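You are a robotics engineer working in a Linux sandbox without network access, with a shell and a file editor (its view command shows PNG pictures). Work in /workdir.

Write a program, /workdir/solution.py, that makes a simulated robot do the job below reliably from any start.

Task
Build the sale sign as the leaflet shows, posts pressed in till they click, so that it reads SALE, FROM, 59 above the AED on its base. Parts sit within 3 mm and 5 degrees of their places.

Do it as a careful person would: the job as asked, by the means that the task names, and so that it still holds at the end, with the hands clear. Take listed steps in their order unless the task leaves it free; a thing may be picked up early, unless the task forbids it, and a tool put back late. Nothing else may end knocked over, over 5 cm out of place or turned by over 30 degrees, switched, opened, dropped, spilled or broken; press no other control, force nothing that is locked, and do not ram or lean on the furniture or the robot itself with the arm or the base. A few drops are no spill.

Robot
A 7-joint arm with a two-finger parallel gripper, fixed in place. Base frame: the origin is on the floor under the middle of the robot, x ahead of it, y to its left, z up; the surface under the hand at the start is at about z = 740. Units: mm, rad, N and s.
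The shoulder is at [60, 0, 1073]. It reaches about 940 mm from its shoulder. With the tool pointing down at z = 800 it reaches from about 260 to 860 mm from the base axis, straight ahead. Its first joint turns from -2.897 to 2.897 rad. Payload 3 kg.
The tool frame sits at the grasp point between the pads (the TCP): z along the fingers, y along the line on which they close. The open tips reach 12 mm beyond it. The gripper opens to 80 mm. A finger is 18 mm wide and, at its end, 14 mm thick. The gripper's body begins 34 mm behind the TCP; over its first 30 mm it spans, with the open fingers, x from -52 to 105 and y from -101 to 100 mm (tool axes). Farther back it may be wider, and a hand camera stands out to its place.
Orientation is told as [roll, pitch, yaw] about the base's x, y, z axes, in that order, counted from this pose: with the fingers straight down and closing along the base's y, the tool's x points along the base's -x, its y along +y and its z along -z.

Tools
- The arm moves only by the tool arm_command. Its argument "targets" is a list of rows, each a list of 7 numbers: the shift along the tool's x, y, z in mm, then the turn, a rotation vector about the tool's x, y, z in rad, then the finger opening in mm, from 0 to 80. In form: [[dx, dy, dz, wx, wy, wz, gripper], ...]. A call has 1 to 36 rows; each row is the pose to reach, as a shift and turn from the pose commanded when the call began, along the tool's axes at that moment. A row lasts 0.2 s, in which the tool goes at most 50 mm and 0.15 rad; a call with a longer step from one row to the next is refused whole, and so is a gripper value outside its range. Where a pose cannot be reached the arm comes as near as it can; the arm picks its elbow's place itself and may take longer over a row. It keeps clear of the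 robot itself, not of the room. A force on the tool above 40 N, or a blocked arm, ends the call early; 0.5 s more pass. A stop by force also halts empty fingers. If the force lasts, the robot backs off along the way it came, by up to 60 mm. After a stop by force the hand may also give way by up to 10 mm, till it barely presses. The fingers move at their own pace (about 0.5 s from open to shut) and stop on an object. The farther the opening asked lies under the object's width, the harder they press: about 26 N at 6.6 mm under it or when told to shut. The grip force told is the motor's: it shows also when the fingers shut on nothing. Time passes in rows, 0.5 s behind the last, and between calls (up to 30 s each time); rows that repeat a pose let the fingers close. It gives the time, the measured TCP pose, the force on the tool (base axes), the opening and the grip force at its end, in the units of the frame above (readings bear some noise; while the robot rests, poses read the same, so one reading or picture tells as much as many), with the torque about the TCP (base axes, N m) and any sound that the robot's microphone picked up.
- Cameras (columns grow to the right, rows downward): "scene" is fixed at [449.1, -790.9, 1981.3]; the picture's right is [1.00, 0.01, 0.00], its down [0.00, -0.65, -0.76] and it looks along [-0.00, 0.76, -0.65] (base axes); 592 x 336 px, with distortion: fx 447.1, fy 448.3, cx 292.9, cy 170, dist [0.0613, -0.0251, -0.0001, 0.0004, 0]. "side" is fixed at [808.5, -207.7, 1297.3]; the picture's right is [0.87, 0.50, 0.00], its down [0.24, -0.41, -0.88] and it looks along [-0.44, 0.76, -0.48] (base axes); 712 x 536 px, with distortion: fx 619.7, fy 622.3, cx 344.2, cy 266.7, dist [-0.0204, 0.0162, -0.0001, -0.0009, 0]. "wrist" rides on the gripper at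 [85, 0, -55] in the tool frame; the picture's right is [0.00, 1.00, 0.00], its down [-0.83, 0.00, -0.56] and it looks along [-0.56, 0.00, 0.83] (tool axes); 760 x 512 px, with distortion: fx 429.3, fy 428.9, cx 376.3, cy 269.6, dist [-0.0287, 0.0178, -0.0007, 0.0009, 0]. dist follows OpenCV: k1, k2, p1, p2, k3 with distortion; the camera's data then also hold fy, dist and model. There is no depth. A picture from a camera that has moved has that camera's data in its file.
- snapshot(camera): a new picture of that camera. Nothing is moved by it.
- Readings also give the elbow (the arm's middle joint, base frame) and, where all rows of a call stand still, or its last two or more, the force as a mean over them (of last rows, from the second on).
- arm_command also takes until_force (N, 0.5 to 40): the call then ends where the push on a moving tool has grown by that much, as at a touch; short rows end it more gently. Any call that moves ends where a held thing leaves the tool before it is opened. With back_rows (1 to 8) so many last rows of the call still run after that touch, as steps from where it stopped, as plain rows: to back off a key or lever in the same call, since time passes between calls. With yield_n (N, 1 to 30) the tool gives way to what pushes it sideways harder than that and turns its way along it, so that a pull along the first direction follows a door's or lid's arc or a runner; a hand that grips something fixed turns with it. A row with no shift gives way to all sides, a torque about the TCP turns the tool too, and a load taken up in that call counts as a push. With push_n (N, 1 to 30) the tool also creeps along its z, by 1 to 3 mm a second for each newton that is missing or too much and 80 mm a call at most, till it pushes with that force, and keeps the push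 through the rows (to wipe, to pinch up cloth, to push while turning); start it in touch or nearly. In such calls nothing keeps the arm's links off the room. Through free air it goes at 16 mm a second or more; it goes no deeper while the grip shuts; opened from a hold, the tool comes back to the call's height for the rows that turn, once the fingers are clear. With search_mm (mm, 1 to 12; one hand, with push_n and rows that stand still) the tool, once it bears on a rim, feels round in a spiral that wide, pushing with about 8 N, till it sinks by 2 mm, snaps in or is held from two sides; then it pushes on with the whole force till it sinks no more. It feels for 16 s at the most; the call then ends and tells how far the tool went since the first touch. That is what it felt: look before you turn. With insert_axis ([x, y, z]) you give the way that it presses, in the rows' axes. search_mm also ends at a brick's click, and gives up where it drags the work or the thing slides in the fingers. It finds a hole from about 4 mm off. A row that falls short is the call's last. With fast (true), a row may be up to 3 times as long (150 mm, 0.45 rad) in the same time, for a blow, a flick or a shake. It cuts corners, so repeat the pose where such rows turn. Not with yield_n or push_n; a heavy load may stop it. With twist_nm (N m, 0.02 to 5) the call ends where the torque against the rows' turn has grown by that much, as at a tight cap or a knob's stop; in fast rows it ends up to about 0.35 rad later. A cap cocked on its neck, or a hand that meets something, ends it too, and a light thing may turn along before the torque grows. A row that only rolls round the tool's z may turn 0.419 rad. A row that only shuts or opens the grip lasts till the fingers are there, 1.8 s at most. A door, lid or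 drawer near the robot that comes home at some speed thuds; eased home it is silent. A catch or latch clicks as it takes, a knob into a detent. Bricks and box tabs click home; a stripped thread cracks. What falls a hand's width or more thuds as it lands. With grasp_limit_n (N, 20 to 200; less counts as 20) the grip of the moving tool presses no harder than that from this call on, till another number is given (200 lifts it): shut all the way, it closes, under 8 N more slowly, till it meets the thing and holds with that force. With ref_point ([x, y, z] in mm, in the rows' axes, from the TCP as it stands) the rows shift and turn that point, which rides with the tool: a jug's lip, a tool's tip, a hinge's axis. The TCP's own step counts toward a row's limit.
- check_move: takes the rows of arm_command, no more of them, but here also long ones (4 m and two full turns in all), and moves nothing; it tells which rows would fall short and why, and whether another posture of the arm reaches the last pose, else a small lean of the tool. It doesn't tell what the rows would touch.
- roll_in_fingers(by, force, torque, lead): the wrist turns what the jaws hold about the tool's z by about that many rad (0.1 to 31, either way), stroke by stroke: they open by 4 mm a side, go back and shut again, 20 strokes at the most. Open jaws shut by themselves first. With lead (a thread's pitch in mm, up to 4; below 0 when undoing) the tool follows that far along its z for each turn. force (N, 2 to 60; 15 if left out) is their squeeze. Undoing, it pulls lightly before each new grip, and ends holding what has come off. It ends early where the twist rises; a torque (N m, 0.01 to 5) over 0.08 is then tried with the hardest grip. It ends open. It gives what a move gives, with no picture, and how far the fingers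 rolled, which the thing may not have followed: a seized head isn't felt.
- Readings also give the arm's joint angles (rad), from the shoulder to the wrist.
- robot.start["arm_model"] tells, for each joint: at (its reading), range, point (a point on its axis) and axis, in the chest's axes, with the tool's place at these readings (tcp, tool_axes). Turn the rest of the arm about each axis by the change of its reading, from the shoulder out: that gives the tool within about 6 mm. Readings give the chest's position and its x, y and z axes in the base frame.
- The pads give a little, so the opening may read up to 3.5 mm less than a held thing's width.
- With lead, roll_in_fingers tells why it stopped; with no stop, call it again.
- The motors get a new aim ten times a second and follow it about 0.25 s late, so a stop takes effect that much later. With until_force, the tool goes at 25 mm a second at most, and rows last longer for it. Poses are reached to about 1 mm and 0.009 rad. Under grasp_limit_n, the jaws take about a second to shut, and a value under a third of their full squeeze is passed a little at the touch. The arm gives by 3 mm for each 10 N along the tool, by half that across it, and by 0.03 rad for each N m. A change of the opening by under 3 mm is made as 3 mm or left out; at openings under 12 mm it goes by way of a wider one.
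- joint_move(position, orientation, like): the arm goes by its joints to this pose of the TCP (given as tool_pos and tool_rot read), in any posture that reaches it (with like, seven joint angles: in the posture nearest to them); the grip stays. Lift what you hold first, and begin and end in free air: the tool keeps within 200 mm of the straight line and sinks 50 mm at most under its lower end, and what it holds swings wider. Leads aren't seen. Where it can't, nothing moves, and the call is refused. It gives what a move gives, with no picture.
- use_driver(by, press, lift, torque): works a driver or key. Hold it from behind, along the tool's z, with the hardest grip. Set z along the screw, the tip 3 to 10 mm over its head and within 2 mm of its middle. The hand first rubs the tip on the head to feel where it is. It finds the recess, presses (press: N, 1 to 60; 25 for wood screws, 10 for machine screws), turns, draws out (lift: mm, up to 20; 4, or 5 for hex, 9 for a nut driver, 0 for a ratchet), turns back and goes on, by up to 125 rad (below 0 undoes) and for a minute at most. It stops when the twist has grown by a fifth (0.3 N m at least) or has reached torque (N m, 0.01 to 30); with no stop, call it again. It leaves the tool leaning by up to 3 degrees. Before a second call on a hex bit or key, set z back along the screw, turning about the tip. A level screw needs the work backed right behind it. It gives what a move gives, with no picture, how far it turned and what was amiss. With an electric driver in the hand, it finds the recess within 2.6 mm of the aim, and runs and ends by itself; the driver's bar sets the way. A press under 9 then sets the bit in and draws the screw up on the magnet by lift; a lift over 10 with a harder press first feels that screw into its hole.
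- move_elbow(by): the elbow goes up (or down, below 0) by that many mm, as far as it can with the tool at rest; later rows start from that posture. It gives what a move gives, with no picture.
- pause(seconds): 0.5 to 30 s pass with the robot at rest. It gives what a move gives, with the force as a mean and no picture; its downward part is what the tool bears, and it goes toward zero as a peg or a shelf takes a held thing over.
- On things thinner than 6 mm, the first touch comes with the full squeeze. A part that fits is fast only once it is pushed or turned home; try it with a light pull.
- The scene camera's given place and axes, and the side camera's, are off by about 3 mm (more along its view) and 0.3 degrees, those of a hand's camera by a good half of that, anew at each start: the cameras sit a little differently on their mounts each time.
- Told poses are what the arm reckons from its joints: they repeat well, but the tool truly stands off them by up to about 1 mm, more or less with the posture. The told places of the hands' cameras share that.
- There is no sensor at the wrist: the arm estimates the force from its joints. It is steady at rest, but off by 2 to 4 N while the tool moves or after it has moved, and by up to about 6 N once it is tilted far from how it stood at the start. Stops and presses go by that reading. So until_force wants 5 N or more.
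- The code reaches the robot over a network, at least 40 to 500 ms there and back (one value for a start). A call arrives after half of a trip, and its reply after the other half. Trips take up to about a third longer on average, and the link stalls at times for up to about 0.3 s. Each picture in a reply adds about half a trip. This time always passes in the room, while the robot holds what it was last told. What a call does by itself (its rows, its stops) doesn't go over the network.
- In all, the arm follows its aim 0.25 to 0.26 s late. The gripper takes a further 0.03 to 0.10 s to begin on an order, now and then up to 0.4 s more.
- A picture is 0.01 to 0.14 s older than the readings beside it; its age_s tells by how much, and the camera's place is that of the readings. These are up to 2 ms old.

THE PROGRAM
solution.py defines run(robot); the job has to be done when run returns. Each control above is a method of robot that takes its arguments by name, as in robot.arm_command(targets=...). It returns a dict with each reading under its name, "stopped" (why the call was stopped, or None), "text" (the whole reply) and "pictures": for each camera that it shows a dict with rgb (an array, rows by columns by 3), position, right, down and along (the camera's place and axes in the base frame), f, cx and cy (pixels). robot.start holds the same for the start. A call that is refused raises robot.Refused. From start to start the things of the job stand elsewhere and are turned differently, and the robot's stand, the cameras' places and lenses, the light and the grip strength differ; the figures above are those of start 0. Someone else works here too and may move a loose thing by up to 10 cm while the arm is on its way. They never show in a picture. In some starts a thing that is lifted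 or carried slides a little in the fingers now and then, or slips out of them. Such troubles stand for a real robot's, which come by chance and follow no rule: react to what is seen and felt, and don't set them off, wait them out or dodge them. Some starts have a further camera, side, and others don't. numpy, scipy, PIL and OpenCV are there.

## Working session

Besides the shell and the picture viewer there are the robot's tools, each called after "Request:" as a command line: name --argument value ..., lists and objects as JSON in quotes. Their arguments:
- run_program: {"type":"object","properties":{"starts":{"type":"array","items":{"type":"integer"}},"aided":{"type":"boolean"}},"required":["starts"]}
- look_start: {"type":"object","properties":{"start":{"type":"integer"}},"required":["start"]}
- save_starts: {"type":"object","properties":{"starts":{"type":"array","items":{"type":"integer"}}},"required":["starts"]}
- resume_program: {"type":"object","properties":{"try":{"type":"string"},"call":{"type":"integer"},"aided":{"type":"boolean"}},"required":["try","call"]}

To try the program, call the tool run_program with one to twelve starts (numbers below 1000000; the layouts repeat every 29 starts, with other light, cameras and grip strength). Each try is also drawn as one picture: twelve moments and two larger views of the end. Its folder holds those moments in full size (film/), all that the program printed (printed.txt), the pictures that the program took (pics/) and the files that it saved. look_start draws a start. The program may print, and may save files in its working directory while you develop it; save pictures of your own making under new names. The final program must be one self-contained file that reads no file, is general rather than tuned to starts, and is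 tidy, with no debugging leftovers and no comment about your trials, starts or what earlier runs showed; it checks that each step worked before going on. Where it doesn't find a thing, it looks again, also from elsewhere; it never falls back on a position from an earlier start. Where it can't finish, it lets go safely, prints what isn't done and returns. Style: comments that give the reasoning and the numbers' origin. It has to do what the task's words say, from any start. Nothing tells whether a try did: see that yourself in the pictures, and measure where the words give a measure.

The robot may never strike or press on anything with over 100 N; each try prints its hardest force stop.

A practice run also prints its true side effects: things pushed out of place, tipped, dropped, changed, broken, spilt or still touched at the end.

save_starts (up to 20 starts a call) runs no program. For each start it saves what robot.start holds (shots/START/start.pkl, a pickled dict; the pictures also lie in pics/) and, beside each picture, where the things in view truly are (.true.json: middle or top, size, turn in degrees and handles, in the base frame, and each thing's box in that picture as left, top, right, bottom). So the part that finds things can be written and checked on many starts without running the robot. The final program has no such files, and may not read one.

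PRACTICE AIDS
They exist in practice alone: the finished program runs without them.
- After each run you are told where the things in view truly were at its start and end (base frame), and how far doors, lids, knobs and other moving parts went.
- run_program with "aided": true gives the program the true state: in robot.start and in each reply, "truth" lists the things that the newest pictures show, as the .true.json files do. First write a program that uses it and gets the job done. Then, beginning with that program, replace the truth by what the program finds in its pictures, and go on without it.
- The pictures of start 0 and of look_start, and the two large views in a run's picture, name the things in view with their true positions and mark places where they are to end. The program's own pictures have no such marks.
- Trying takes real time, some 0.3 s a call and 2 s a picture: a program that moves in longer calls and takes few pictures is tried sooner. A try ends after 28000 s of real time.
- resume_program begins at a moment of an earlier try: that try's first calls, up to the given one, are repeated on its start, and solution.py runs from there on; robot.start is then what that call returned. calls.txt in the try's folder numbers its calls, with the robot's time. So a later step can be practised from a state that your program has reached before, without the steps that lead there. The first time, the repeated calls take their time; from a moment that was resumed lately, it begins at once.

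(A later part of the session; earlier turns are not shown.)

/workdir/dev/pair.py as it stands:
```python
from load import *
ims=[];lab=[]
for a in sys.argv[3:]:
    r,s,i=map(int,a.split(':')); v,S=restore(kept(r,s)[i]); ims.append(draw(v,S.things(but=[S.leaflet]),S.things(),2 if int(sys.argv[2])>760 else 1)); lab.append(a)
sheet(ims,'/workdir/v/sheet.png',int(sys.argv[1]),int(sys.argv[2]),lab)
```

Request:
run_program --starts '[112,113,114,115,116,117,118,119,120,121,122,123]'

```text
start 112: the program ran to its end; ended at 513 s after 301 calls; force stops 0; side effects: none; picture: runs/043_start112/film.png
truly, at the start (base frame, mm): sign base middle [466.0, 259.0, 757.0], turned -11.0 degrees; number nine card middle [541.0, 594.0, 798.0], turned -74.0 degrees; number five card middle [588.0, 431.0, 798.0], turned -74.0 degrees; red word strip middle [447.0, 468.0, 768.0], turned -74.0 degrees; white word strip middle [505.0, 485.0, 773.0], turned -74.0 degrees; black top bar middle [507.0, 62.0, 748.0], turned -83.0 degrees; long post middle [697.0, 87.0, 862.0], turned -93.0 degrees; short post middle [701.0, 147.0, 809.0], turned -93.0 degrees; long post middle [694.0, 27.0, 862.0], turned -93.0 degrees; post holder middle [697.0, 87.0, 754.0], turned -93.0 degrees
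truly, at the end (base frame, mm): sign base middle [466.0, 259.0, 757.0], turned -11.0 degrees; number nine card middle [507.0, 251.0, 824.0], turned -11.0 degrees; number five card middle [426.0, 267.0, 824.0], turned -11.0 degrees; red word strip middle [466.0, 260.0, 894.0], turned -11.0 degrees; white word strip middle [467.0, 259.0, 939.0], turned -11.0 degrees; black top bar middle [466.0, 259.0, 974.0], turned -11.0 degrees; long post middle [546.0, 244.0, 868.0], turned 169.0 degrees; short post middle [466.0, 259.0, 814.0], turned -11.0 degrees; long post middle [386.0, 275.0, 868.0], turned -11.0 degrees; post holder middle [697.0, 87.0, 754.0], turned -93.0 degrees
Trying again: the top bar slipped out of the fingers.
The sign is built.

start 113: the program ran to its end; ended at 581 s after 303 calls; force stops 0; side effects: none; picture: runs/043_start113/film.png
truly, at the start (base frame, mm): sign base middle [404.0, 596.0, 757.0], turned -135.0 degrees; number nine card middle [165.0, 764.0, 798.0], turned -72.0 degrees; number five card middle [218.0, 602.0, 798.0], turned -72.0 degrees; red word strip middle [76.0, 634.0, 768.0], turned -72.0 degrees; white word strip middle [133.0, 653.0, 773.0], turned -72.0 degrees; black top bar middle [397.0, 247.0, 748.0], turned -73.0 degrees; long post middle [636.0, 348.0, 862.0], turned -59.0 degrees; short post middle [605.0, 399.0, 809.0], turned -59.0 degrees; long post middle [667.0, 297.0, 862.0], turned -59.0 degrees; number three card middle [192.0, 683.0, 798.0], turned -72.0 degrees; card rack middle [133.0, 664.0, 751.0], turned -72.0 degrees
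truly, at the end (base frame, mm): sign base middle [404.0, 596.0, 757.0], turned -135.0 degrees; number nine card middle [375.0, 567.0, 824.0], turned -135.0 degrees; number five card middle [434.0, 625.0, 824.0], turned -135.0 degrees; red word strip middle [404.0, 596.0, 894.0], turned -135.0 degrees; white word strip middle [404.0, 596.0, 939.0], turned -135.0 degrees; black top bar middle [404.0, 596.0, 974.0], turned 45.0 degrees; long post middle [346.0, 538.0, 868.0], turned -135.0 degrees; short post middle [404.0, 596.0, 814.0], turned -135.0 degrees; long post middle [462.0, 653.0, 868.0], turned -135.0 degrees; number three card middle [192.0, 683.0, 798.0], turned -72.0 degrees; card rack middle [133.0, 664.0, 751.0], turned -72.0 degrees; sale sign leaflet middle [648.0, 719.0, 873.0], turned -50.0 degrees
Trying again: the first long post slipped out of the fingers.
The top bar has shifted in the fingers, so it is set down and taken anew.
The sign is built.

start 114: the program ran to its end; ended at 537 s after 319 calls; force stops 0; side effects: none; picture: runs/043_start114/film.png
truly, at the start (base frame, mm): sign base middle [360.0, 484.0, 757.0], turned -153.0 degrees; number nine card middle [222.0, 852.0, 798.0], turned -65.0 degrees; number five card middle [295.0, 699.0, 798.0], turned -65.0 degrees; red word strip middle [150.0, 713.0, 768.0], turned -65.0 degrees; white word strip middle [204.0, 739.0, 773.0], turned -65.0 degrees; black top bar middle [472.0, 340.0, 748.0], turned -146.0 degrees; long post middle [670.0, 416.0, 862.0], turned -55.0 degrees; short post middle [636.0, 466.0, 809.0], turned -55.0 degrees; long post middle [704.0, 367.0, 862.0], turned -55.0 degrees
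truly, at the end (base frame, mm): sign base middle [360.0, 483.0, 757.0], turned -152.0 degrees; number nine card middle [324.0, 464.0, 824.0], turned -152.0 degrees; number five card middle [396.0, 502.0, 824.0], turned -152.0 degrees; red word strip middle [360.0, 484.0, 894.0], turned -152.0 degrees; white word strip middle [360.0, 484.0, 939.0], turned -153.0 degrees; black top bar middle [360.0, 483.0, 974.0], turned 27.0 degrees; long post middle [287.0, 446.0, 868.0], turned -152.0 degrees; short post middle [360.0, 483.0, 814.0], turned -152.0 degrees; long post middle [432.0, 521.0, 868.0], turned 28.0 degrees; number three card middle [252.0, 757.0, 798.0], turned -65.0 degrees; card rack middle [195.0, 730.0, 751.0], turned -65.0 degrees
The 9 has shifted in the fingers, so it is set down and taken anew.
Trying again: the SALE slipped out of the fingers.
The sign is built.

start 115: the program ran to its end; ended at 371 s after 239 calls; force stops 0; side effects: none; picture: runs/043_start115/film.png
truly, at the start (base frame, mm): sign base middle [450.0, 408.0, 757.0], turned 36.0 degrees; number nine card middle [318.0, 711.0, 798.0], turned -41.0 degrees; number five card middle [448.0, 601.0, 798.0], turned -41.0 degrees; red word strip middle [309.0, 554.0, 768.0], turned -41.0 degrees; white word strip middle [348.0, 600.0, 773.0], turned -41.0 degrees; black top bar middle [548.0, 157.0, 748.0], turned -180.0 degrees; long post middle [628.0, 307.0, 862.0], turned -42.0 degrees; short post middle [583.0, 346.0, 809.0], turned -42.0 degrees; long post middle [673.0, 267.0, 862.0], turned -42.0 degrees; number three card middle [383.0, 656.0, 798.0], turned -41.0 degrees; card rack middle [342.0, 608.0, 751.0], turned -41.0 degrees
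truly, at the end (base frame, mm): sign base middle [450.0, 408.0, 757.0], turned 36.0 degrees; number nine card middle [483.0, 432.0, 824.0], turned 36.0 degrees; number five card middle [417.0, 384.0, 824.0], turned 36.0 degrees; red word strip middle [450.0, 409.0, 894.0], turned 36.0 degrees; white word strip middle [450.0, 408.0, 939.0], turned 35.0 degrees; black top bar middle [450.0, 408.0, 974.0], turned 35.0 degrees; long post middle [384.0, 360.0, 868.0], turned 36.0 degrees; short post middle [450.0, 408.0, 814.0], turned -145.0 degrees; long post middle [516.0, 455.0, 868.0], turned 36.0 degrees; post holder middle [628.0, 307.0, 754.0], turned -42.0 degrees
The sign is built.

start 116: the program ran to its end; ended at 483 s after 294 calls; force stops 0; side effects: none; picture: runs/043_start116/film.png
truly, at the start (base frame, mm): sign base middle [337.0, 422.0, 757.0], turned 48.0 degrees; number nine card middle [283.0, 840.0, 798.0], turned -28.0 degrees; number five card middle [433.0, 759.0, 798.0], turned -28.0 degrees; red word strip middle [308.0, 685.0, 768.0], turned -28.0 degrees; white word strip middle [336.0, 737.0, 773.0], turned -28.0 degrees; black top bar middle [407.0, 266.0, 748.0], turned -11.0 degrees; long post middle [638.0, 363.0, 862.0], turned -20.0 degrees; short post middle [581.0, 383.0, 809.0], turned -20.0 degrees; long post middle [694.0, 342.0, 862.0], turned -20.0 degrees
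truly, at the end (base frame, mm): sign base middle [337.0, 422.0, 757.0], turned 48.0 degrees; number nine card middle [365.0, 453.0, 824.0], turned 48.0 degrees; number five card middle [310.0, 392.0, 824.0], turned 48.0 degrees; red word strip middle [337.0, 422.0, 894.0], turned 48.0 degrees; white word strip middle [338.0, 423.0, 939.0], turned 48.0 degrees; black top bar middle [338.0, 422.0, 974.0], turned 48.0 degrees; long post middle [392.0, 483.0, 868.0], turned 49.0 degrees; short post middle [337.0, 422.0, 814.0], turned 48.0 degrees; long post middle [283.0, 361.0, 868.0], turned 49.0 degrees; post holder middle [638.0, 363.0, 754.0], turned -20.0 degrees
Trying again: the top bar slipped out of the fingers.
The sign is built.

start 117: the program ran to its end; ended at 482 s after 251 calls; force stops 0; side effects: none; picture: runs/043_start117/film.png
truly, at the start (base frame, mm): sign base middle [434.0, 387.0, 757.0], turned -172.0 degrees; number nine card middle [227.0, 774.0, 798.0], turned -13.0 degrees; number five card middle [393.0, 736.0, 798.0], turned -13.0 degrees; red word strip middle [292.0, 631.0, 768.0], turned -13.0 degrees; white word strip middle [305.0, 689.0, 773.0], turned -13.0 degrees; black top bar middle [572.0, 537.0, 748.0], turned 119.0 degrees; long post middle [713.0, 281.0, 862.0], turned -76.0 degrees; short post middle [699.0, 339.0, 809.0], turned -76.0 degrees; long post middle [727.0, 223.0, 862.0], turned -76.0 degrees; post holder middle [713.0, 281.0, 754.0], turned -76.0 degrees
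truly, at the end (base frame, mm): sign base middle [434.0, 387.0, 757.0], turned -172.0 degrees; number nine card middle [393.0, 381.0, 824.0], turned -172.0 degrees; number five card middle [474.0, 393.0, 824.0], turned -172.0 degrees; red word strip middle [434.0, 387.0, 894.0], turned -172.0 degrees; white word strip middle [434.0, 387.0, 939.0], turned -172.0 degrees; black top bar middle [435.0, 388.0, 974.0], turned 8.0 degrees; long post middle [515.0, 399.0, 868.0], turned 9.0 degrees; short post middle [434.0, 387.0, 814.0], turned 9.0 degrees; long post middle [354.0, 375.0, 868.0], turned -172.0 degrees; number three card middle [310.0, 754.0, 798.0], turned -13.0 degrees; card rack middle [296.0, 693.0, 751.0], turned -13.0 degrees; sale sign leaflet middle [767.0, 628.0, 873.0], turned -49.0 degrees
The sign is built.

start 118: the program ran to its end; ended at 1631 s after 796 calls; force stops 0; side effects: none; picture: runs/043_start118/film.png
truly, at the start (base frame, mm): sign base middle [386.0, 454.0, 757.0], turned -79.0 degrees; number nine card middle [237.0, 832.0, 798.0], turned -38.0 degrees; number five card middle [370.0, 727.0, 798.0], turned -38.0 degrees; red word strip middle [234.0, 675.0, 768.0], turned -38.0 degrees; white word strip middle [271.0, 722.0, 773.0], turned -38.0 degrees; black top bar middle [701.0, 601.0, 748.0], turned 147.0 degrees; long post middle [676.0, 370.0, 862.0], turned -74.0 degrees; short post middle [660.0, 428.0, 809.0], turned -74.0 degrees; long post middle [693.0, 312.0, 862.0], turned -74.0 degrees; card rack middle [265.0, 730.0, 751.0], turned -38.0 degrees; number three card middle [304.0, 779.0, 798.0], turned -38.0 degrees
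truly, at the end (base frame, mm): sign base middle [386.0, 453.0, 757.0], turned -79.0 degrees; number nine card middle [394.0, 413.0, 824.0], turned -79.0 degrees; number five card middle [378.0, 494.0, 824.0], turned -79.0 degrees; red word strip middle [130.0, 714.0, 742.0], turned 148.0 degrees; white word strip middle [467.0, 527.0, 759.0], turned 18.0 degrees; black top bar middle [665.0, 550.0, 748.0], turned 164.0 degrees; long post middle [402.0, 373.0, 868.0], turned 101.0 degrees; short post middle [386.0, 453.0, 814.0], turned -79.0 degrees; long post middle [370.0, 533.0, 868.0], turned 101.0 degrees; card rack middle [356.0, 704.0, 753.0], turned -87.0 degrees; number three card middle [403.0, 625.0, 741.0], turned 60.0 degrees
The FROM has shifted in the fingers, so it is set down and taken anew.
Trying again: the FROM has shifted in the fingers.
Trying again: the card rack is not where it was.
Trying again: the FROM slipped out of the fingers.
Trying again: the FROM has shifted in the fingers.
Cannot go on: the FROM has shifted in the fingers.
Not in place: FROM, SALE, top bar.

start 119: the program ran to its end; ended at 449 s after 278 calls; force stops 0; side effects: none; picture: runs/043_start119/film.png
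truly, at the start (base frame, mm): sign base middle [508.0, 560.0, 757.0], turned 42.0 degrees; number nine card middle [281.0, 832.0, 798.0], turned -40.0 degrees; number five card middle [411.0, 723.0, 798.0], turned -40.0 degrees; red word strip middle [273.0, 675.0, 768.0], turned -40.0 degrees; white word strip middle [312.0, 721.0, 773.0], turned -40.0 degrees; black top bar middle [527.0, 333.0, 748.0], turned -30.0 degrees; long post middle [693.0, 424.0, 862.0], turned -52.0 degrees; short post middle [656.0, 472.0, 809.0], turned -52.0 degrees; long post middle [730.0, 377.0, 862.0], turned -52.0 degrees
truly, at the end (base frame, mm): sign base middle [497.0, 547.0, 757.0], turned 42.0 degrees; number nine card middle [528.0, 575.0, 824.0], turned 43.0 degrees; number five card middle [467.0, 519.0, 824.0], turned 42.0 degrees; red word strip middle [497.0, 547.0, 894.0], turned 42.0 degrees; white word strip middle [497.0, 547.0, 939.0], turned 42.0 degrees; black top bar middle [497.0, 547.0, 974.0], turned -138.0 degrees; long post middle [437.0, 492.0, 868.0], turned 42.0 degrees; short post middle [497.0, 547.0, 814.0], turned -137.0 degrees; long post middle [557.0, 602.0, 868.0], turned -138.0 degrees; post holder middle [693.0, 424.0, 754.0], turned -52.0 degrees; sale sign leaflet middle [656.0, 745.0, 873.0], turned -47.0 degrees
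The sign is built.

start 120: the program ran to its end; ended at 521 s after 238 calls; force stops 0; side effects: none; picture: runs/043_start120/film.png
truly, at the start (base frame, mm): sign base middle [507.0, 499.0, 757.0], turned 148.0 degrees; number nine card middle [128.0, 687.0, 798.0], turned -17.0 degrees; number five card middle [290.0, 636.0, 798.0], turned -17.0 degrees; red word strip middle [181.0, 539.0, 768.0], turned -17.0 degrees; white word strip middle [199.0, 597.0, 773.0], turned -17.0 degrees; black top bar middle [581.0, 177.0, 748.0], turned -72.0 degrees; long post middle [730.0, 374.0, 862.0], turned -38.0 degrees; short post middle [683.0, 411.0, 809.0], turned -38.0 degrees; long post middle [777.0, 336.0, 862.0], turned -38.0 degrees; card rack middle [191.0, 602.0, 751.0], turned -17.0 degrees; number three card middle [209.0, 662.0, 798.0], turned -17.0 degrees
truly, at the end (base frame, mm): sign base middle [507.0, 499.0, 757.0], turned 148.0 degrees; number nine card middle [473.0, 520.0, 824.0], turned 148.0 degrees; number five card middle [542.0, 478.0, 824.0], turned 148.0 degrees; red word strip middle [507.0, 499.0, 894.0], turned 148.0 degrees; white word strip middle [507.0, 499.0, 939.0], turned 148.0 degrees; black top bar middle [507.0, 499.0, 974.0], turned 148.0 degrees; long post middle [576.0, 456.0, 868.0], turned -32.0 degrees; short post middle [507.0, 499.0, 814.0], turned -32.0 degrees; long post middle [437.0, 542.0, 868.0], turned 148.0 degrees; sale sign leaflet middle [780.0, 607.0, 873.0], turned -50.0 degrees
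The sign is built.

start 121: the program ran to its end; ended at 458 s after 255 calls; force stops 0; side effects: none; picture: runs/043_start121/film.png
truly, at the start (base frame, mm): sign base middle [389.0, 493.0, 757.0], turned -129.0 degrees; number nine card middle [187.0, 745.0, 798.0], turned -54.0 degrees; number five card middle [286.0, 607.0, 798.0], turned -54.0 degrees; red word strip middle [141.0, 595.0, 768.0], turned -54.0 degrees; white word strip middle [190.0, 630.0, 773.0], turned -54.0 degrees; black top bar middle [576.0, 605.0, 748.0], turned 91.0 degrees; long post middle [529.0, 333.0, 862.0], turned -72.0 degrees; short post middle [510.0, 390.0, 809.0], turned -72.0 degrees; long post middle [548.0, 277.0, 862.0], turned -72.0 degrees; post holder middle [529.0, 333.0, 754.0], turned -72.0 degrees
truly, at the end (base frame, mm): sign base middle [389.0, 493.0, 757.0], turned -129.0 degrees; number nine card middle [363.0, 461.0, 824.0], turned -129.0 degrees; number five card middle [415.0, 524.0, 824.0], turned -129.0 degrees; red word strip middle [389.0, 494.0, 894.0], turned -129.0 degrees; white word strip middle [389.0, 493.0, 939.0], turned -129.0 degrees; black top bar middle [389.0, 493.0, 974.0], turned 51.0 degrees; long post middle [337.0, 430.0, 868.0], turned -129.0 degrees; short post middle [389.0, 493.0, 814.0], turned -129.0 degrees; long post middle [441.0, 556.0, 868.0], turned 51.0 degrees; number three card middle [237.0, 677.0, 798.0], turned -54.0 degrees; card rack middle [187.0, 640.0, 751.0], turned -54.0 degrees
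The second long post has shifted in the fingers, so it is set down and taken anew.
Trying again: the second long post has shifted in the fingers.
The sign is built.

start 122: the program ran to its end; ended at 422 s after 243 calls; force stops 0; side effects: none; picture: runs/043_start122/film.png
truly, at the start (base frame, mm): sign base middle [369.0, 413.0, 757.0], turned -108.0 degrees; number nine card middle [111.0, 781.0, 798.0], turned -16.0 degrees; number five card middle [274.0, 735.0, 798.0], turned -16.0 degrees; red word strip middle [168.0, 635.0, 768.0], turned -16.0 degrees; white word strip middle [185.0, 692.0, 773.0], turned -16.0 degrees; black top bar middle [523.0, 216.0, 748.0], turned 64.0 degrees; long post middle [641.0, 492.0, 862.0], turned -32.0 degrees; short post middle [590.0, 524.0, 809.0], turned -32.0 degrees; long post middle [691.0, 461.0, 862.0], turned -32.0 degrees
truly, at the end (base frame, mm): sign base middle [369.0, 413.0, 757.0], turned -108.0 degrees; number nine card middle [357.0, 374.0, 824.0], turned -108.0 degrees; number five card middle [382.0, 451.0, 824.0], turned -108.0 degrees; red word strip middle [369.0, 413.0, 894.0], turned -108.0 degrees; white word strip middle [370.0, 413.0, 939.0], turned -108.0 degrees; black top bar middle [369.0, 413.0, 974.0], turned -108.0 degrees; long post middle [394.0, 491.0, 868.0], turned 72.0 degrees; short post middle [369.0, 413.0, 814.0], turned 72.0 degrees; long post middle [345.0, 335.0, 868.0], turned 73.0 degrees; number three card middle [193.0, 758.0, 798.0], turned -16.0 degrees; card rack middle [176.0, 698.0, 751.0], turned -16.0 degrees
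The sign is built.

start 123: the program ran to its end; ended at 619 s after 301 calls; force stops 0; side effects: none; picture: runs/043_start123/film.png
truly, at the start (base frame, mm): sign base middle [436.0, 387.0, 757.0], turned -127.0 degrees; number nine card middle [276.0, 711.0, 798.0], turned -20.0 degrees; number five card middle [436.0, 653.0, 798.0], turned -20.0 degrees; red word strip middle [323.0, 561.0, 768.0], turned -20.0 degrees; white word strip middle [343.0, 618.0, 773.0], turned -20.0 degrees; black top bar middle [676.0, 261.0, 748.0], turned -49.0 degrees; long post middle [749.0, 345.0, 862.0], turned -21.0 degrees; short post middle [693.0, 367.0, 809.0], turned -21.0 degrees; long post middle [805.0, 323.0, 862.0], turned -21.0 degrees
truly, at the end (base frame, mm): sign base middle [436.0, 387.0, 757.0], turned -127.0 degrees; number nine card middle [411.0, 355.0, 824.0], turned -128.0 degrees; number five card middle [461.0, 420.0, 824.0], turned -127.0 degrees; red word strip middle [436.0, 387.0, 894.0], turned -127.0 degrees; white word strip middle [435.0, 387.0, 939.0], turned -127.0 degrees; black top bar middle [436.0, 387.0, 974.0], turned -128.0 degrees; long post middle [386.0, 322.0, 868.0], turned 52.0 degrees; short post middle [436.0, 387.0, 814.0], turned -127.0 degrees; long post middle [486.0, 452.0, 868.0], turned -127.0 degrees; number three card middle [357.0, 683.0, 798.0], turned -20.0 degrees; card rack middle [335.0, 625.0, 751.0], turned -20.0 degrees
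Trying again: the first long post slipped out of the fingers.
The short post has shifted in the fingers, so it is set down and taken anew.
The sign is built.
```

```bash
cd /workdir; sed -n '/== FROM/,$p' runs/043_start118/log.txt | grep -v " way " | cut -c1-150 | head -150
```

```text
  352 #51 == FROM
  352 #51 plan base 1.08 [15.0 -0.00 33.0] [0.00 0.00 -1.00] [0.00 0.00 134.0] [0.00 0.00 -1.00]
  360 #52 check card rack 0.90 [0.35 -0.51 0.00 0.00 0.00 -2.19]
  360 #52 check FROM 0.98 [-0.42 -0.88 -0.06 -25.2 0.01 0.33]
  367 #53 grasp off [-0.80 -0.81 0.16 1.18 0.38 5.32] 2.70
  369 #54 held (0.70 0.87) [0.28 4.02 66.1]
  369 #54 load 0.87 [0.28 -0.03 4.02 0.00 66.1 0.00] 10.35
  369 #54 SLIPPED
  372 #54 down [0.00 0.00] True 14.68 0
  376 #54 down [0.00 1.50] True 14.33 0
  381 #54 down [0.00 -1.50] True 10.75 0
  386 #54 down [0.00 3.00] True 10.05 0
  391 #54 down [0.00 -3.00] True 9.95 0
  397 #54 down [0.00 4.50] True 9.73 0
  402 #54 down [0.00 -4.50] True 9.74 0
  406 #55 held (0.68 0.99) [0.46 -0.74 -77.5]
  406 #55 load 0.99 [0.46 -0.03 -0.74 -0.00 -77.5 0.00] 8.20
  406 #55 TROUBLE the FROM has shifted in the fingers
  408 #56 held (0.99 1.00) [-0.24 0.70 2.54]
  408 #56 load 0.99 [0.09 -0.03 -0.25 -0.00 -0.70 0.00] 0.33
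  411 #57 held (0.99 1.00) [-0.23 0.66 2.28]
  411 #57 load 0.99 [0.11 -0.03 -0.30 -0.00 -0.91 0.00] 0.40
  411 #57 check card rack 0.72 [-1.01 0.41 0.00 0.00 0.00 -0.79]
  411 #57 off [1.45 -1.04 8.68 0.35 5.09 2.89]
  413 #58 check card rack 0.47 [-0.94 -0.37 0.00 0.00 0.00 3.37]
  413 #58 TROUBLE the card rack is not where it was
  420 #59 locate card rack 0.68
  420 #59 found again card rack [0.05 -1.03 0.00]
  423 #60 held (0.99 1.00) [-0.22 0.35 1.08]
  423 #60 load 0.99 [-0.01 -0.03 -0.27 -0.00 -1.16 0.00] 0.38
  427 #61 held (0.99 1.00) [-0.22 0.32 1.05]
  427 #61 load 0.99 [-0.00 -0.03 -0.31 -0.00 -1.29 0.00] 0.43
  427 #61 check card rack 0.73 [-0.46 0.71 0.00 0.00 0.00 -0.59]
  427 #61 off [0.31 -1.30 8.55 -0.86 1.95 -0.49]
  429 #62 check card rack 0.62 [1.07 0.06 0.00 0.00 0.00 -0.13]
  429 #62 off [-0.86 0.24 3.08 -0.92 1.38 -0.34]
  430 #63 check card rack 0.51 [0.08 -0.48 0.00 0.00 0.00 4.03]
  430 #63 off [-0.31 -0.06 1.62 -1.29 1.72 -4.22]
  432 #63 down [0.00 0.00] True 16.24 0.00
  436 #63 down [0.00 1.50] True 16.74 0.00
  440 #63 down [0.00 -1.50] True 16.34 0.00
  444 #63 down [0.00 3.00] True 16.28 0.00
  448 #63 down [0.00 -3.00] True 16.00 0.00
  452 #63 down [0.00 4.50] True 16.27 0.00
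  456 #63 down [0.00 -4.50] True 16.64 0.00
  468 #64 held (0.74 0.90) [-0.27 0.24 -5.18]
  468 #64 load 0.90 [-0.27 -0.03 0.24 0.00 -5.18 0.00] 0.72
  477 #65 held (0.66 0.81) [-0.27 -0.16 -13.4]
  477 #65 load 0.81 [-0.27 -0.03 -0.16 -0.00 -13.4 0.00] 1.58
  477 #65 off [-0.43 -0.75 11.3 -0.17 4.52 -4.00]
  483 #66 down [0.00 0.00] True 1.98 0.00
  485 #66 search FROM [682.8 95.5 760.0]
  504 #69   cand 0.95 0.80 1.02 1.35 [682.3 96.0 759.0] [-0.00 0.00 1.00]
  504 #69   cand 0.41 0.35 2.30 0.40 [680.7 89.3 747.1] [-0.07 -0.45 -0.89]
  504 #69   cand 0.19 0.00 3.40 0.12 [690.2 315.1 798.1] [-0.54 0.74 -0.40]
  504 #69   cand 0.33 0.00 -11.57 0.15 [713.7 75.1 820.5] [0.88 0.19 -0.44]
  504 #69   cand 0.18 0.00 31.85 -1.31 [677.9 314.1 763.0] [-0.67 0.73 0.14]
  504 #69   cand 0.15 0.00 2.99 0.10 [673.8 326.2 806.1] [0.47 -0.02 0.88]
  504 #69   cand 0.01 0.00 10.06 -0.39 [213.4 591.5 754.2] [-0.06 0.01 1.00]
  504 #69 found 3 1.35 [682.3 96.0 759.0] ()
  523 #72   cand 0.89 0.91 0.27 1.40 [682.7 96.0 759.9] [-0.00 -0.00 1.00]
  523 #72   cand 0.66 0.00 -15.54 0.28 [682.7 97.7 759.9] [-0.00 -0.09 -1.00]
  523 #72   cand 0.61 0.00 1.69 0.61 [589.0 2.54 810.7] [-0.90 0.40 0.15]
  523 #72   cand 0.37 0.00 -13.73 0.08 [680.8 94.7 777.5] [0.26 0.13 -0.96]
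  523 #72   cand 0.57 0.00 -6.00 0.57 [821.2 16.9 813.1] [0.76 -0.49 0.42]
  523 #72   cand 0.41 0.00 1.81 0.41 [858.8 134.9 806.5] [0.81 0.50 0.31]
  523 #72   cand 0.22 0.00 5.46 0.04 [667.6 302.8 765.7] [0.39 0.92 -0.10]
  523 #72 found 3 1.40 [682.7 96.0 759.9] ()
  523 #72 orient (0.87 0.00 -0.39 0.00)
  523 #72 lies None True [0.00 0.00 1.00] [682.7 96.0 760.0]
  523 #72 plan base 0.90 [15.0 -0.00 33.0] [0.00 0.00 -1.00] [0.00 0.00 134.0] [0.00 0.00 -1.00]
  534 #73 check base 0.86 [0.76 1.01 0.00 0.00 0.00 -8.65]
  542 #74 check FROM 0.97 [-0.29 0.17 0.00 0.00 0.00 -1.44]
  547 #75 grasp off [0.28 -0.61 0.33 -3.44 -2.00 -0.83] 2.70
  550 #76 held (0.78 0.78) [0.27 -0.26 2.02]
  550 #76 load 0.78 [0.28 -0.03 -0.28 0.00 2.06 0.00] 0.54
  553 #76   !! (heard: thud stopped: the held thing left the tool; the commanded pose is now the measured one)
  553 #76   LEG [0.04 0.62 0.12 1.84 -0.11 0.69 -2.93] [0.92 -0.03 0.01 1.99 -0.00 1.18 -0.83] [0.22 0.47 0.12 1.88 -0.09 0.80 -2.44]
  556 #76 TROUBLE the FROM slipped out of the fingers
  556 #76 search FROM [649.4 207.9 760.8]
  574 #79   cand 0.55 0.34 -15.83 0.16 [655.4 215.5 783.2] [0.10 0.02 0.99]
  574 #79   cand 0.05 0.00 -19.30 -0.52 [415.2 460.6 856.5] [-0.01 0.01 1.00]
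  574 #79   cand 0.86 0.84 1.40 1.30 [661.1 220.9 741.1] [-0.01 -1.00 -0.02]
  574 #79   cand 0.41 0.00 1.36 0.41 [658.3 327.7 784.2] [0.26 0.96 0.03]
  574 #79   cand 0.23 0.00 4.43 0.11 [661.2 349.4 757.6] [0.07 0.91 -0.40]
  574 #79   cand 0.26 0.00 5.14 0.10 [670.9 352.9 793.9] [0.24 0.53 0.82]
  574 #79   cand 0.41 0.00 3.76 0.32 [662.8 360.0 798.9] [-0.58 -0.17 0.80]
  574 #79 found 3 1.30 [661.1 220.9 741.1] ()
  594 #82   cand 0.84 0.83 0.95 1.27 [661.7 221.1 741.1] [-0.00 -1.00 -0.05]
  594 #82   cand 0.34 0.00 3.53 0.26 [661.2 333.9 758.9] [0.01 -0.96 -0.29]
  594 #82   cand 0.19 0.00 12.74 -0.34 [667.3 341.7 736.4] [0.07 0.77 -0.63]
  594 #82   cand 0.28 0.00 4.52 0.15 [663.7 340.6 753.1] [0.05 0.69 -0.72]
  594 #82   cand 0.13 0.00 8.43 -0.19 [666.6 341.7 745.3] [0.13 0.68 -0.72]
  594 #82   cand 0.28 0.04 3.58 0.20 [676.2 276.8 763.7] [0.18 0.83 -0.53]
  594 #82   cand 0.09 0.00 2.67 0.06 [768.6 372.9 790.1] [0.29 0.92 0.25]
  594 #82 found 3 1.27 [661.7 221.1 741.1] ()
  594 #82 orient (0.85 0.00 -0.15 0.00)
  594 #82 lies None True [0.00 -1.00 0.00] [661.6 221.0 741.5]
  594 #82 plan card rack 1.65 [0.00 -11.7 20.0] [0.00 1.00 0.00] [-128.0 -62.5 84.0] [0.62 0.78 0.00]
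  612 #83 check card rack 0.92 [1.37 0.25 0.00 0.00 0.00 3.41]
  623 #84 check FROM 0.69 [0.36 0.00 -0.14 0.00 -0.20 0.00]
  633 #85 grasp off [0.04 0.92 0.39 1.99 -4.91 1.44] 39.10
  635 #86 held (0.64 0.65) [-0.09 -0.38 -3.07]
  635 #86 load 0.64 [-0.11 -0.03 -0.26 0.00 -0.67 0.00] 0.33
  641 #86   !! (heard: thud stopped: the held thing left the tool; the commanded pose is now the measured one)
  641 #86   LEG [0.42 0.46 -0.07 1.85 0.05 0.83 0.55] [0.85 0.34 -0.07 1.92 -0.67 0.85 0.10] [0.52 0.46 -0.03 1.80 -0.16 0.95 0.39]
  644 #86 TROUBLE the FROM slipped out of the fingers
  644 #86 search FROM [634.2 276.0 744.7]
  659 #89   cand 0.77 0.83 1.79 1.21 [631.6 257.9 756.3] [0.10 -0.99 -0.14]
  659 #89   cand 0.00 0.00 -30.00 -1.10 [85.3 697.4 861.9] [-0.94 -0.24 0.24]
  659 #89   cand 0.91 0.82 1.25 1.33 [631.0 257.6 757.0] [-0.21 0.98 0.04]
  659 #89   cand 0.91 0.83 0.96 1.34 [631.2 257.7 756.9] [-0.20 0.98 0.03]
  659 #89   cand 0.41 0.00 -7.15 0.41 [648.4 364.2 773.6] [0.03 -0.95 -0.32]
  659 #89   cand 0.43 0.00 1.53 0.43 [648.0 364.8 775.3] [0.22 -0.96 0.17]
  659 #89   cand 0.31 0.00 4.92 0.16 [652.2 371.4 779.0] [-0.29 -0.21 0.93]
  659 #89 found 3 1.34 [631.2 257.7 756.9] ()
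  678 #92   cand 0.79 0.84 0.23 1.23 [631.2 257.7 758.0] [-0.22 0.98 -0.03]
  678 #92   cand 0.56 0.00 -0.24 0.56 [650.7 365.3 762.9] [-0.04 -0.85 -0.52]
  678 #92   cand 0.46 0.00 15.08 -0.19 [657.1 363.2 748.6] [0.27 0.83 -0.50]
  678 #92   cand 0.29 0.00 3.36 0.23 [658.2 346.1 806.0] [-0.38 -0.29 0.88]
  678 #92   cand 0.27 0.00 20.95 -0.68 [656.9 370.9 744.1] [-0.29 0.79 -0.54]
  678 #92   cand 0.48 0.00 1.12 0.48 [752.9 374.0 797.5] [0.40 -0.84 -0.36]
  678 #92   cand 0.39 0.00 6.69 0.16 [672.5 373.5 778.6] [0.23 0.59 0.77]
  678 #92 found 3 1.23 [631.2 257.7 758.0] ()
  678 #92 orient (0.00 -0.17 0.00 0.84)
  678 #92 lies None True [0.22 -0.98 -0.03] [631.2 257.7 758.0]
  678 #92 plan card rack 1.46 [0.00 -1.50 20.0] [0.00 1.00 0.00] [-128.0 -62.5 84.0] [0.65 0.76 0.00]
  699 #93 check card rack 0.66 [2.51 -1.39 0.00 0.00 0.00 33.6]
  713 #94 check FROM 0.72 [0.17 0.00 0.20 0.00 1.01 -0.00]
  722 #95 grasp off [-0.88 0.36 -3.14 1.04 -0.10 0.12] 39.10
  724 #96 held (0.71 0.67) [-0.12 -0.25 -2.53]
  724 #96 load 0.71 [-0.04 -0.03 -0.12 0.00 0.14 0.00] 0.14
  738 #97 held (0.81 0.81) [0.09 0.07 2.28]
  738 #97 load 0.81 [0.09 -0.03 0.04 0.00 1.64 0.00] 0.19
  752 #98 held (0.42 0.80) [-4.70 0.04 3.88]
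  752 #98 load 0.80 [-4.70 -0.03 0.04 0.00 3.88 0.00] 4.73
  752 #98 off [-11.1 -0.42 -0.04 0.68 2.16 -1.93]
  757 #99 down [0.00 0.00] True 3.91 0.00
  759 #99 search FROM [113.2 690.5 824.0]
  780 #102   cand 0.83 0.81 1.14 1.25 [117.6 695.9 822.6] [-0.99 -0.10 -0.00]
  780 #102   cand 0.84 0.82 1.23 1.25 [117.6 695.8 822.5] [-0.99 -0.10 -0.00]
  780 #102   cand 0.57 0.20 -0.42 0.57 [158.0 714.9 829.5] [-0.88 -0.42 -0.22]
  780 #102   cand 0.32 0.00 -7.85 0.32 [129.7 738.0 827.3] [-0.88 -0.44 0.17]
  780 #102   cand 0.40 0.00 3.72 0.31 [149.5 648.7 752.3] [-0.12 0.98 0.14]
  780 #102   cand 0.37 0.00 3.23 0.31 [122.9 712.7 818.5] [-0.99 0.13 -0.07]
  780 #102   cand 0.34 0.00 22.14 -0.67 [158.6 654.5 740.8] [0.04 0.03 1.00]
  780 #102 found 3 1.25 [117.6 695.8 822.5] ()
  801 #105   cand 0.82 0.80 0.71 1.22 [117.5 695.9 823.1] [-0.99 -0.10 -0.00]
  801 #105   cand 0.33 0.00 24.22 -0.79 [158.6 654.8 739.1] [0.04 -0.01 1.00]
  801 #105   cand 0.30 0.00 -4.08 0.30 [129.5 736.4 829.2] [-0.88 -0.41 0.24]
```

View /workdir/runs/043_start118/film.png

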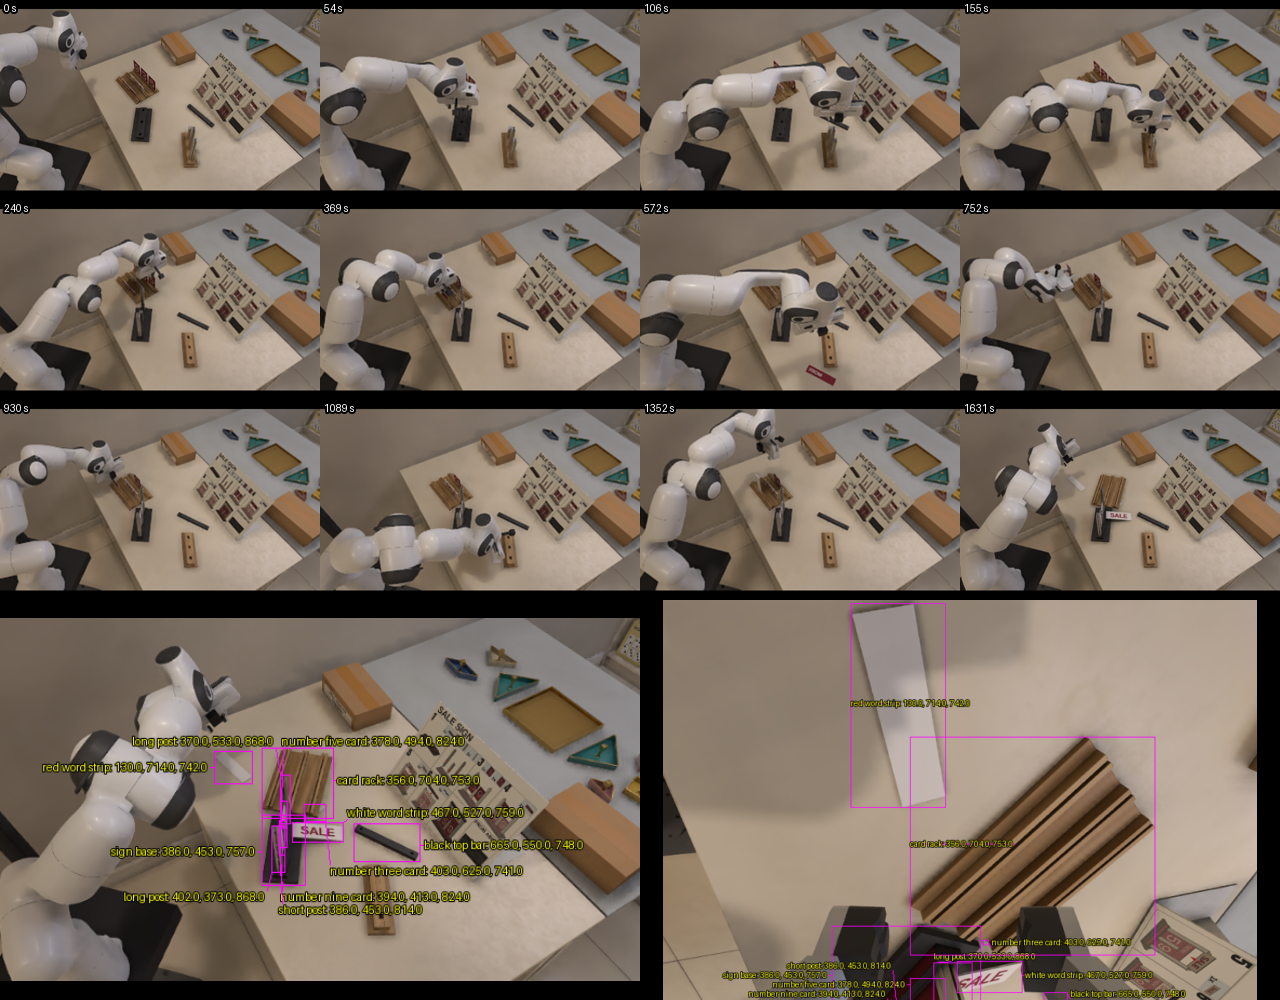

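```bash
cd /workdir; awk '$1>=801' runs/043_start118/log.txt | grep -v -E " way |cand|held" | cut -c1-150 | head -150
```

```text
  801 #105 found 3 1.22 [117.5 695.9 823.1] ()
  801 #105 orient (0.80 0.00 -0.20 0.00)
  801 #105 lies None True [-0.99 -0.10 -0.00] [117.5 695.9 823.1]
  801 #105 plan card rack 3.33 [-62.1 0.00 20.0] [0.41 0.00 -0.91] [-108.0 -62.5 8.00] [0.32 -0.25 -0.91]
  815 #106 check card rack 0.95 [0.09 -0.07 0.00 0.00 0.00 1.19]
  826 #107 check FROM 1.00 [0.00 -0.08 1.01 -4.48 0.00 0.00]
  830 #108 grasp off [-0.37 -0.81 0.67 1.09 2.45 2.30] 2.70
  832 #109 load 0.78 [0.32 -0.03 -0.37 -0.00 2.54 0.00] 0.84
  841 #110 load 0.90 [0.32 -0.03 -0.37 -0.00 2.48 -0.00] 0.83
  844 #111 load 0.95 [0.32 -0.03 -0.37 -0.00 2.52 0.00] 0.84
  844 #111 check card rack 0.83 [-0.00 0.03 0.00 0.00 0.00 -2.59]
  844 #111 off [0.25 -1.27 8.93 -3.15 -1.28 0.76]
  846 #112 check card rack 0.81 [-0.00 0.38 0.00 0.00 0.00 3.39]
  846 #112 off [-0.12 0.18 3.23 -2.93 -0.87 -2.46]
  849 #112 down [0.00 0.00] False 0.18 0.00
  852 #112 search FROM [113.5 690.1 768.0]
  868 #115 found 3 0.73 [113.8 690.3 760.6] ()
  889 #118 found 3 0.83 [117.5 694.7 768.5] ()
  889 #118 orient (0.00 -0.67 0.00 0.43)
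  899 #119 orient (0.00 0.41 0.00 -0.67)
  907 #120 orient (0.00 0.48 0.00 -0.64)
  907 #120 lies None False [0.00 0.30 0.95] [117.5 694.7 768.5]
  907 #120 plan table 1.88 [0.00 2.58 32.4] [0.00 -0.20 -0.98] [682.8 95.5 0.00] [0.00 -0.20 -0.98]
  923 #121 check FROM 0.47 [0.56 0.05 -0.00 -0.00 -0.00 -0.40]
  927 #122 grasp off [0.67 1.10 0.28 -2.35 -0.86 2.88] 2.70
  941 #123 load 0.03 [0.09 -0.03 0.00 -0.00 0.41 0.00] 0.11
  943 #124 load 0.12 [-0.09 -0.03 13.3 0.00 10.5 -0.00] 14.13
  946 #125 load 0.14 [0.01 -0.03 0.18 -0.00 -1.29 -0.00] 0.29
  949 #126 load 0.15 [-0.05 -0.03 0.16 -0.00 -0.39 -0.00] 0.21
  949 #126 off [-0.79 -0.34 10.6 2.35 5.44 -2.15]
  954 #127 down [0.00 0.00] False -3.36 0.00
  956 #127 search FROM [682.8 95.5 760.0]
  971 #130 found 3 1.35 [682.1 116.6 741.0] ()
  990 #133 found 3 1.30 [682.6 116.9 740.5] ()
  990 #133 orient (0.00 0.85 0.00 -0.16)
  990 #133 lies None True [0.00 -1.00 -0.00] [682.6 116.9 741.5]
  990 #133 plan card rack 1.70 [0.00 -11.7 20.0] [0.00 1.00 0.00] [-128.0 -62.5 84.0] [0.63 0.77 0.00]
 1007 #134 check card rack 0.93 [1.45 0.49 0.00 0.00 0.00 2.97]
 1016 #135 check FROM 0.68 [0.26 0.00 -0.41 0.00 -1.86 -0.00]
 1026 #136 grasp off [-1.23 0.12 -0.10 4.51 1.18 -2.86] 39.10
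 1029 #137 load 0.53 [-0.25 -0.03 0.11 0.00 3.67 0.00] 0.45
 1035 #137   LEG [0.25 0.44 -0.07 1.89 0.04 0.81 0.15] [0.73 0.34 -0.07 1.94 -0.68 0.85 -0.15] [0.68 0.35 -0.03 1.93 -0.67 0.87 -0.14]
 1038 #137 TROUBLE the FROM slipped out of the fingers
 1038 #137 search FROM [606.4 331.7 764.6]
 1053 #140 found 3 0.83 [609.7 351.3 740.8] ()
 1072 #143 found 3 0.92 [609.7 351.3 741.0] ()
 1072 #143 orient (0.00 0.00 0.00 0.00)
 1072 #143 lies None False [0.00 1.00 0.00] [609.6 351.3 741.5]
 1072 #143 slide FROM [-18.0 0.00 0.00] 0 [0.26 0.15 -0.96]
 1096 #143 slid [597.2 353.8 757.3] [2.90 1.80 6.30] 0.00
 1097 #143 search FROM [591.6 351.3 741.5]
 1116 #146 found 3 0.88 [593.1 351.0 740.9] ()
 1135 #149 found 3 0.87 [593.2 350.9 740.9] ()
 1135 #149 orient (0.00 0.00 0.00 0.00)
 1135 #149 lies None False [0.00 1.00 0.00] [593.2 350.8 741.5]
 1135 #149 plan card rack 2.40 [0.00 11.7 20.0] [0.00 -1.00 0.00] [-1.60 -62.5 84.0] [0.63 0.77 0.00]
 1152 #150 check card rack 0.96 [0.28 -0.01 0.00 0.00 0.00 1.39]
 1167 #151 check FROM 0.82 [0.56 0.00 -0.10 0.00 0.13 0.00]
 1175 #152 grasp off [0.42 0.01 -0.93 -0.31 0.87 2.53] 39.10
 1177 #153 load 0.77 [0.08 -0.03 -0.14 0.00 -1.11 0.00] 0.24
 1184 #153 TROUBLE the FROM slipped out of the fingers
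 1184 #153 search FROM [593.3 350.3 741.8]
 1202 #156 found 3 0.88 [594.1 349.6 741.0] ()
 1220 #159 found 3 0.85 [594.2 349.8 741.1] ()
 1220 #159 orient (0.00 0.00 0.00 0.00)
 1220 #159 lies None False [0.00 1.00 0.00] [594.2 349.7 741.5]
 1220 #159 plan card rack 2.40 [0.00 11.7 20.0] [0.00 -1.00 0.00] [-1.60 -62.5 84.0] [0.63 0.77 0.00]
 1239 #160 check card rack 0.96 [0.29 -0.12 0.00 0.00 0.00 3.28]
 1253 #161 check FROM 0.92 [0.60 0.00 -0.00 0.00 0.04 0.00]
 1262 #162 grasp off [0.05 0.08 -0.94 -0.88 -0.47 -3.16] 39.10
 1264 #163 load 0.66 [0.27 -0.03 -0.08 0.00 -1.01 0.00] 0.30
 1278 #164 load 0.78 [0.64 -0.03 -0.13 0.00 -1.85 0.00] 0.68
 1292 #165 load 0.93 [-4.63 -0.03 -0.23 0.00 -3.56 0.00] 4.70
 1292 #165 off [-10.3 1.32 0.04 0.51 1.37 -2.59]
 1297 #166 down [0.00 0.00] True 3.78 0.00
 1299 #166 search FROM [183.9 640.6 824.0]
 1320 #169 found 3 0.55 [184.0 640.9 823.3] ()
 1340 #172 found 3 0.56 [184.3 640.9 823.3] ()
 1340 #172 orient (0.00 0.00 0.00 0.00)
 1353 #173 orient (0.86 0.00 -0.24 0.00)
 1353 #173 lies None True [1.00 0.01 0.00] [184.3 640.9 823.3]
 1353 #173 plan card rack 1.45 [61.0 0.00 20.0] [-1.00 0.00 0.00] [-128.0 -2.50 84.0] [0.00 -0.00 -1.00]
 1368 #174 check card rack 0.89 [0.08 0.09 0.00 0.00 0.00 1.47]
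 1375 #175 check FROM 0.97 [0.00 -0.24 0.09 -4.15 -0.00 -0.00]
 1380 #176 grasp off [0.56 0.67 -0.68 -2.65 -0.83 -0.24] 2.70
 1382 #177 load 0.91 [0.03 -0.03 -0.37 0.00 0.65 0.00] 0.41
 1386 #178 load 0.86 [0.06 -0.03 -0.36 0.00 0.40 0.00] 0.38
 1391 #179 load 0.90 [0.06 -0.03 -0.36 0.00 0.77 0.00] 0.41
 1391 #179 check card rack 0.91 [-0.57 0.24 0.00 0.00 0.00 -1.35]
 1391 #179 off [8.19 1.55 0.40 3.44 0.72 0.00]
 1393 #180 check card rack 0.85 [0.35 0.13 0.00 0.00 0.00 -1.36]
 1393 #180 off [3.16 -0.84 0.13 -3.82 0.36 0.50]
 1395 #181 check card rack 0.92 [0.08 -0.06 0.00 0.00 0.00 1.65]
 1395 #181 off [1.65 0.76 0.06 3.63 0.21 0.23]
 1396 #182 check card rack 0.86 [-0.10 -0.05 0.00 0.00 0.00 -0.26]
 1396 #182 off [-0.05 -0.16 0.05 3.47 0.21 0.21]
 1400 #182 down [0.00 0.00] True 0.04 0.00
 1402 #182 search FROM [154.7 742.0 824.0]
 1419 #185 found 3 0.79 [155.6 743.9 823.3] ()
 1439 #188 found 3 0.79 [155.8 743.8 823.0] ()
 1439 #188 orient (0.00 0.00 0.00 0.00)
 1451 #189 orient (0.81 0.00 -0.27 0.00)
 1451 #189 lies None True [1.00 0.02 0.00] [155.8 743.8 823.0]
 1451 #189 plan card rack 3.74 [62.1 0.00 20.0] [-0.41 -0.00 -0.91] [-108.0 -62.5 8.00] [0.32 -0.26 -0.91]
 1458 #190 check card rack 0.89 [0.10 0.15 0.00 0.00 0.00 1.63]
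 1469 #191 check FROM 0.89 [0.00 0.17 1.26 -1.56 0.00 0.00]
 1473 #192 grasp off [0.09 -0.80 0.08 2.31 -0.21 -1.48] 2.70
 1476 #193 load 0.95 [0.35 -0.03 -0.40 -0.00 2.78 -0.00] 0.92
 1483 #194 load 0.97 [0.07 -0.03 -0.08 -0.00 0.59 0.00] 0.19
 1488 #195 load 0.96 [0.12 -0.03 -0.14 -0.00 1.01 0.00] 0.33
 1488 #195 check card rack 0.86 [-0.07 0.18 0.00 0.00 0.00 1.16]
 1488 #195 off [-0.46 0.89 8.32 -0.74 -1.78 -0.16]
 1490 #196 check card rack 0.84 [0.01 0.22 0.00 0.00 0.00 -0.73]
 1490 #196 off [0.65 0.18 2.62 -1.01 -1.52 0.55]
 1494 #196 down [0.00 0.00] True 0.62 0.00
 1496 #196 search FROM [117.1 695.5 768.0]
 1513 #199 found 3 0.75 [122.1 690.8 767.3] ()
 1533 #202 found 3 0.74 [126.1 695.3 768.4] ()
 1533 #202 orient (0.00 0.13 0.00 0.11)
 1542 #203 orient (0.00 0.13 0.00 0.14)
 1550 #204 orient (0.65 0.00 -0.49 0.00)
 1550 #204 lies None True [-0.00 -0.29 0.96] [126.1 695.3 768.4]
 1550 #204 plan base 1.97 [15.0 -0.00 33.0] [0.00 0.00 -1.00] [0.00 0.00 134.0] [0.00 0.00 -1.00]
 1561 #205 check base 0.86 [-1.40 -0.78 0.00 0.00 0.00 0.90]
 1575 #206 check FROM 0.38 [-0.62 0.48 0.00 -0.00 -0.00 -0.98]
 1580 #207 grasp off [0.41 1.43 -0.24 0.93 -4.54 1.49] 3.40
 1582 #208 load 0.45 [-0.11 -0.03 -0.24 0.00 21.5 0.00] 1.80
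 1591 #209 load 0.67 [-0.15 -0.03 1.60 0.00 -10.2 0.00] 2.28
 1600 #210 load 0.48 [-0.28 -0.03 11.3 0.00 106.4 0.00] 21.07
 1603 #211 load 0.51 [1.68 -0.03 -9.24 0.00 -101.7 -0.00] 18.64
 1603 #211 TROUBLE the FROM has shifted in the fingers
 1603 #211 GIVEUP the FROM has shifted in the fingers
 1612 #213 load 0.28 [0.04 -0.03 0.00 0.00 -0.06 -0.00] 0.05
 1618 #214 load 0.25 [0.05 -0.03 0.00 -0.00 -0.09 -0.00] 0.06
 1618 #214 off [-0.35 -2.53 10.8 -0.26 -2.64 3.15]
 1622 #214 down [0.00 0.00] True 31.34 0.00
 1631 #214 rss 361
```

```bash
cd /workdir/dev; python pair.py 3 620 43:118:52 43:118:53 43:118:54 43:118:55 43:118:58 43:118:63
```

```text
(no output)
```

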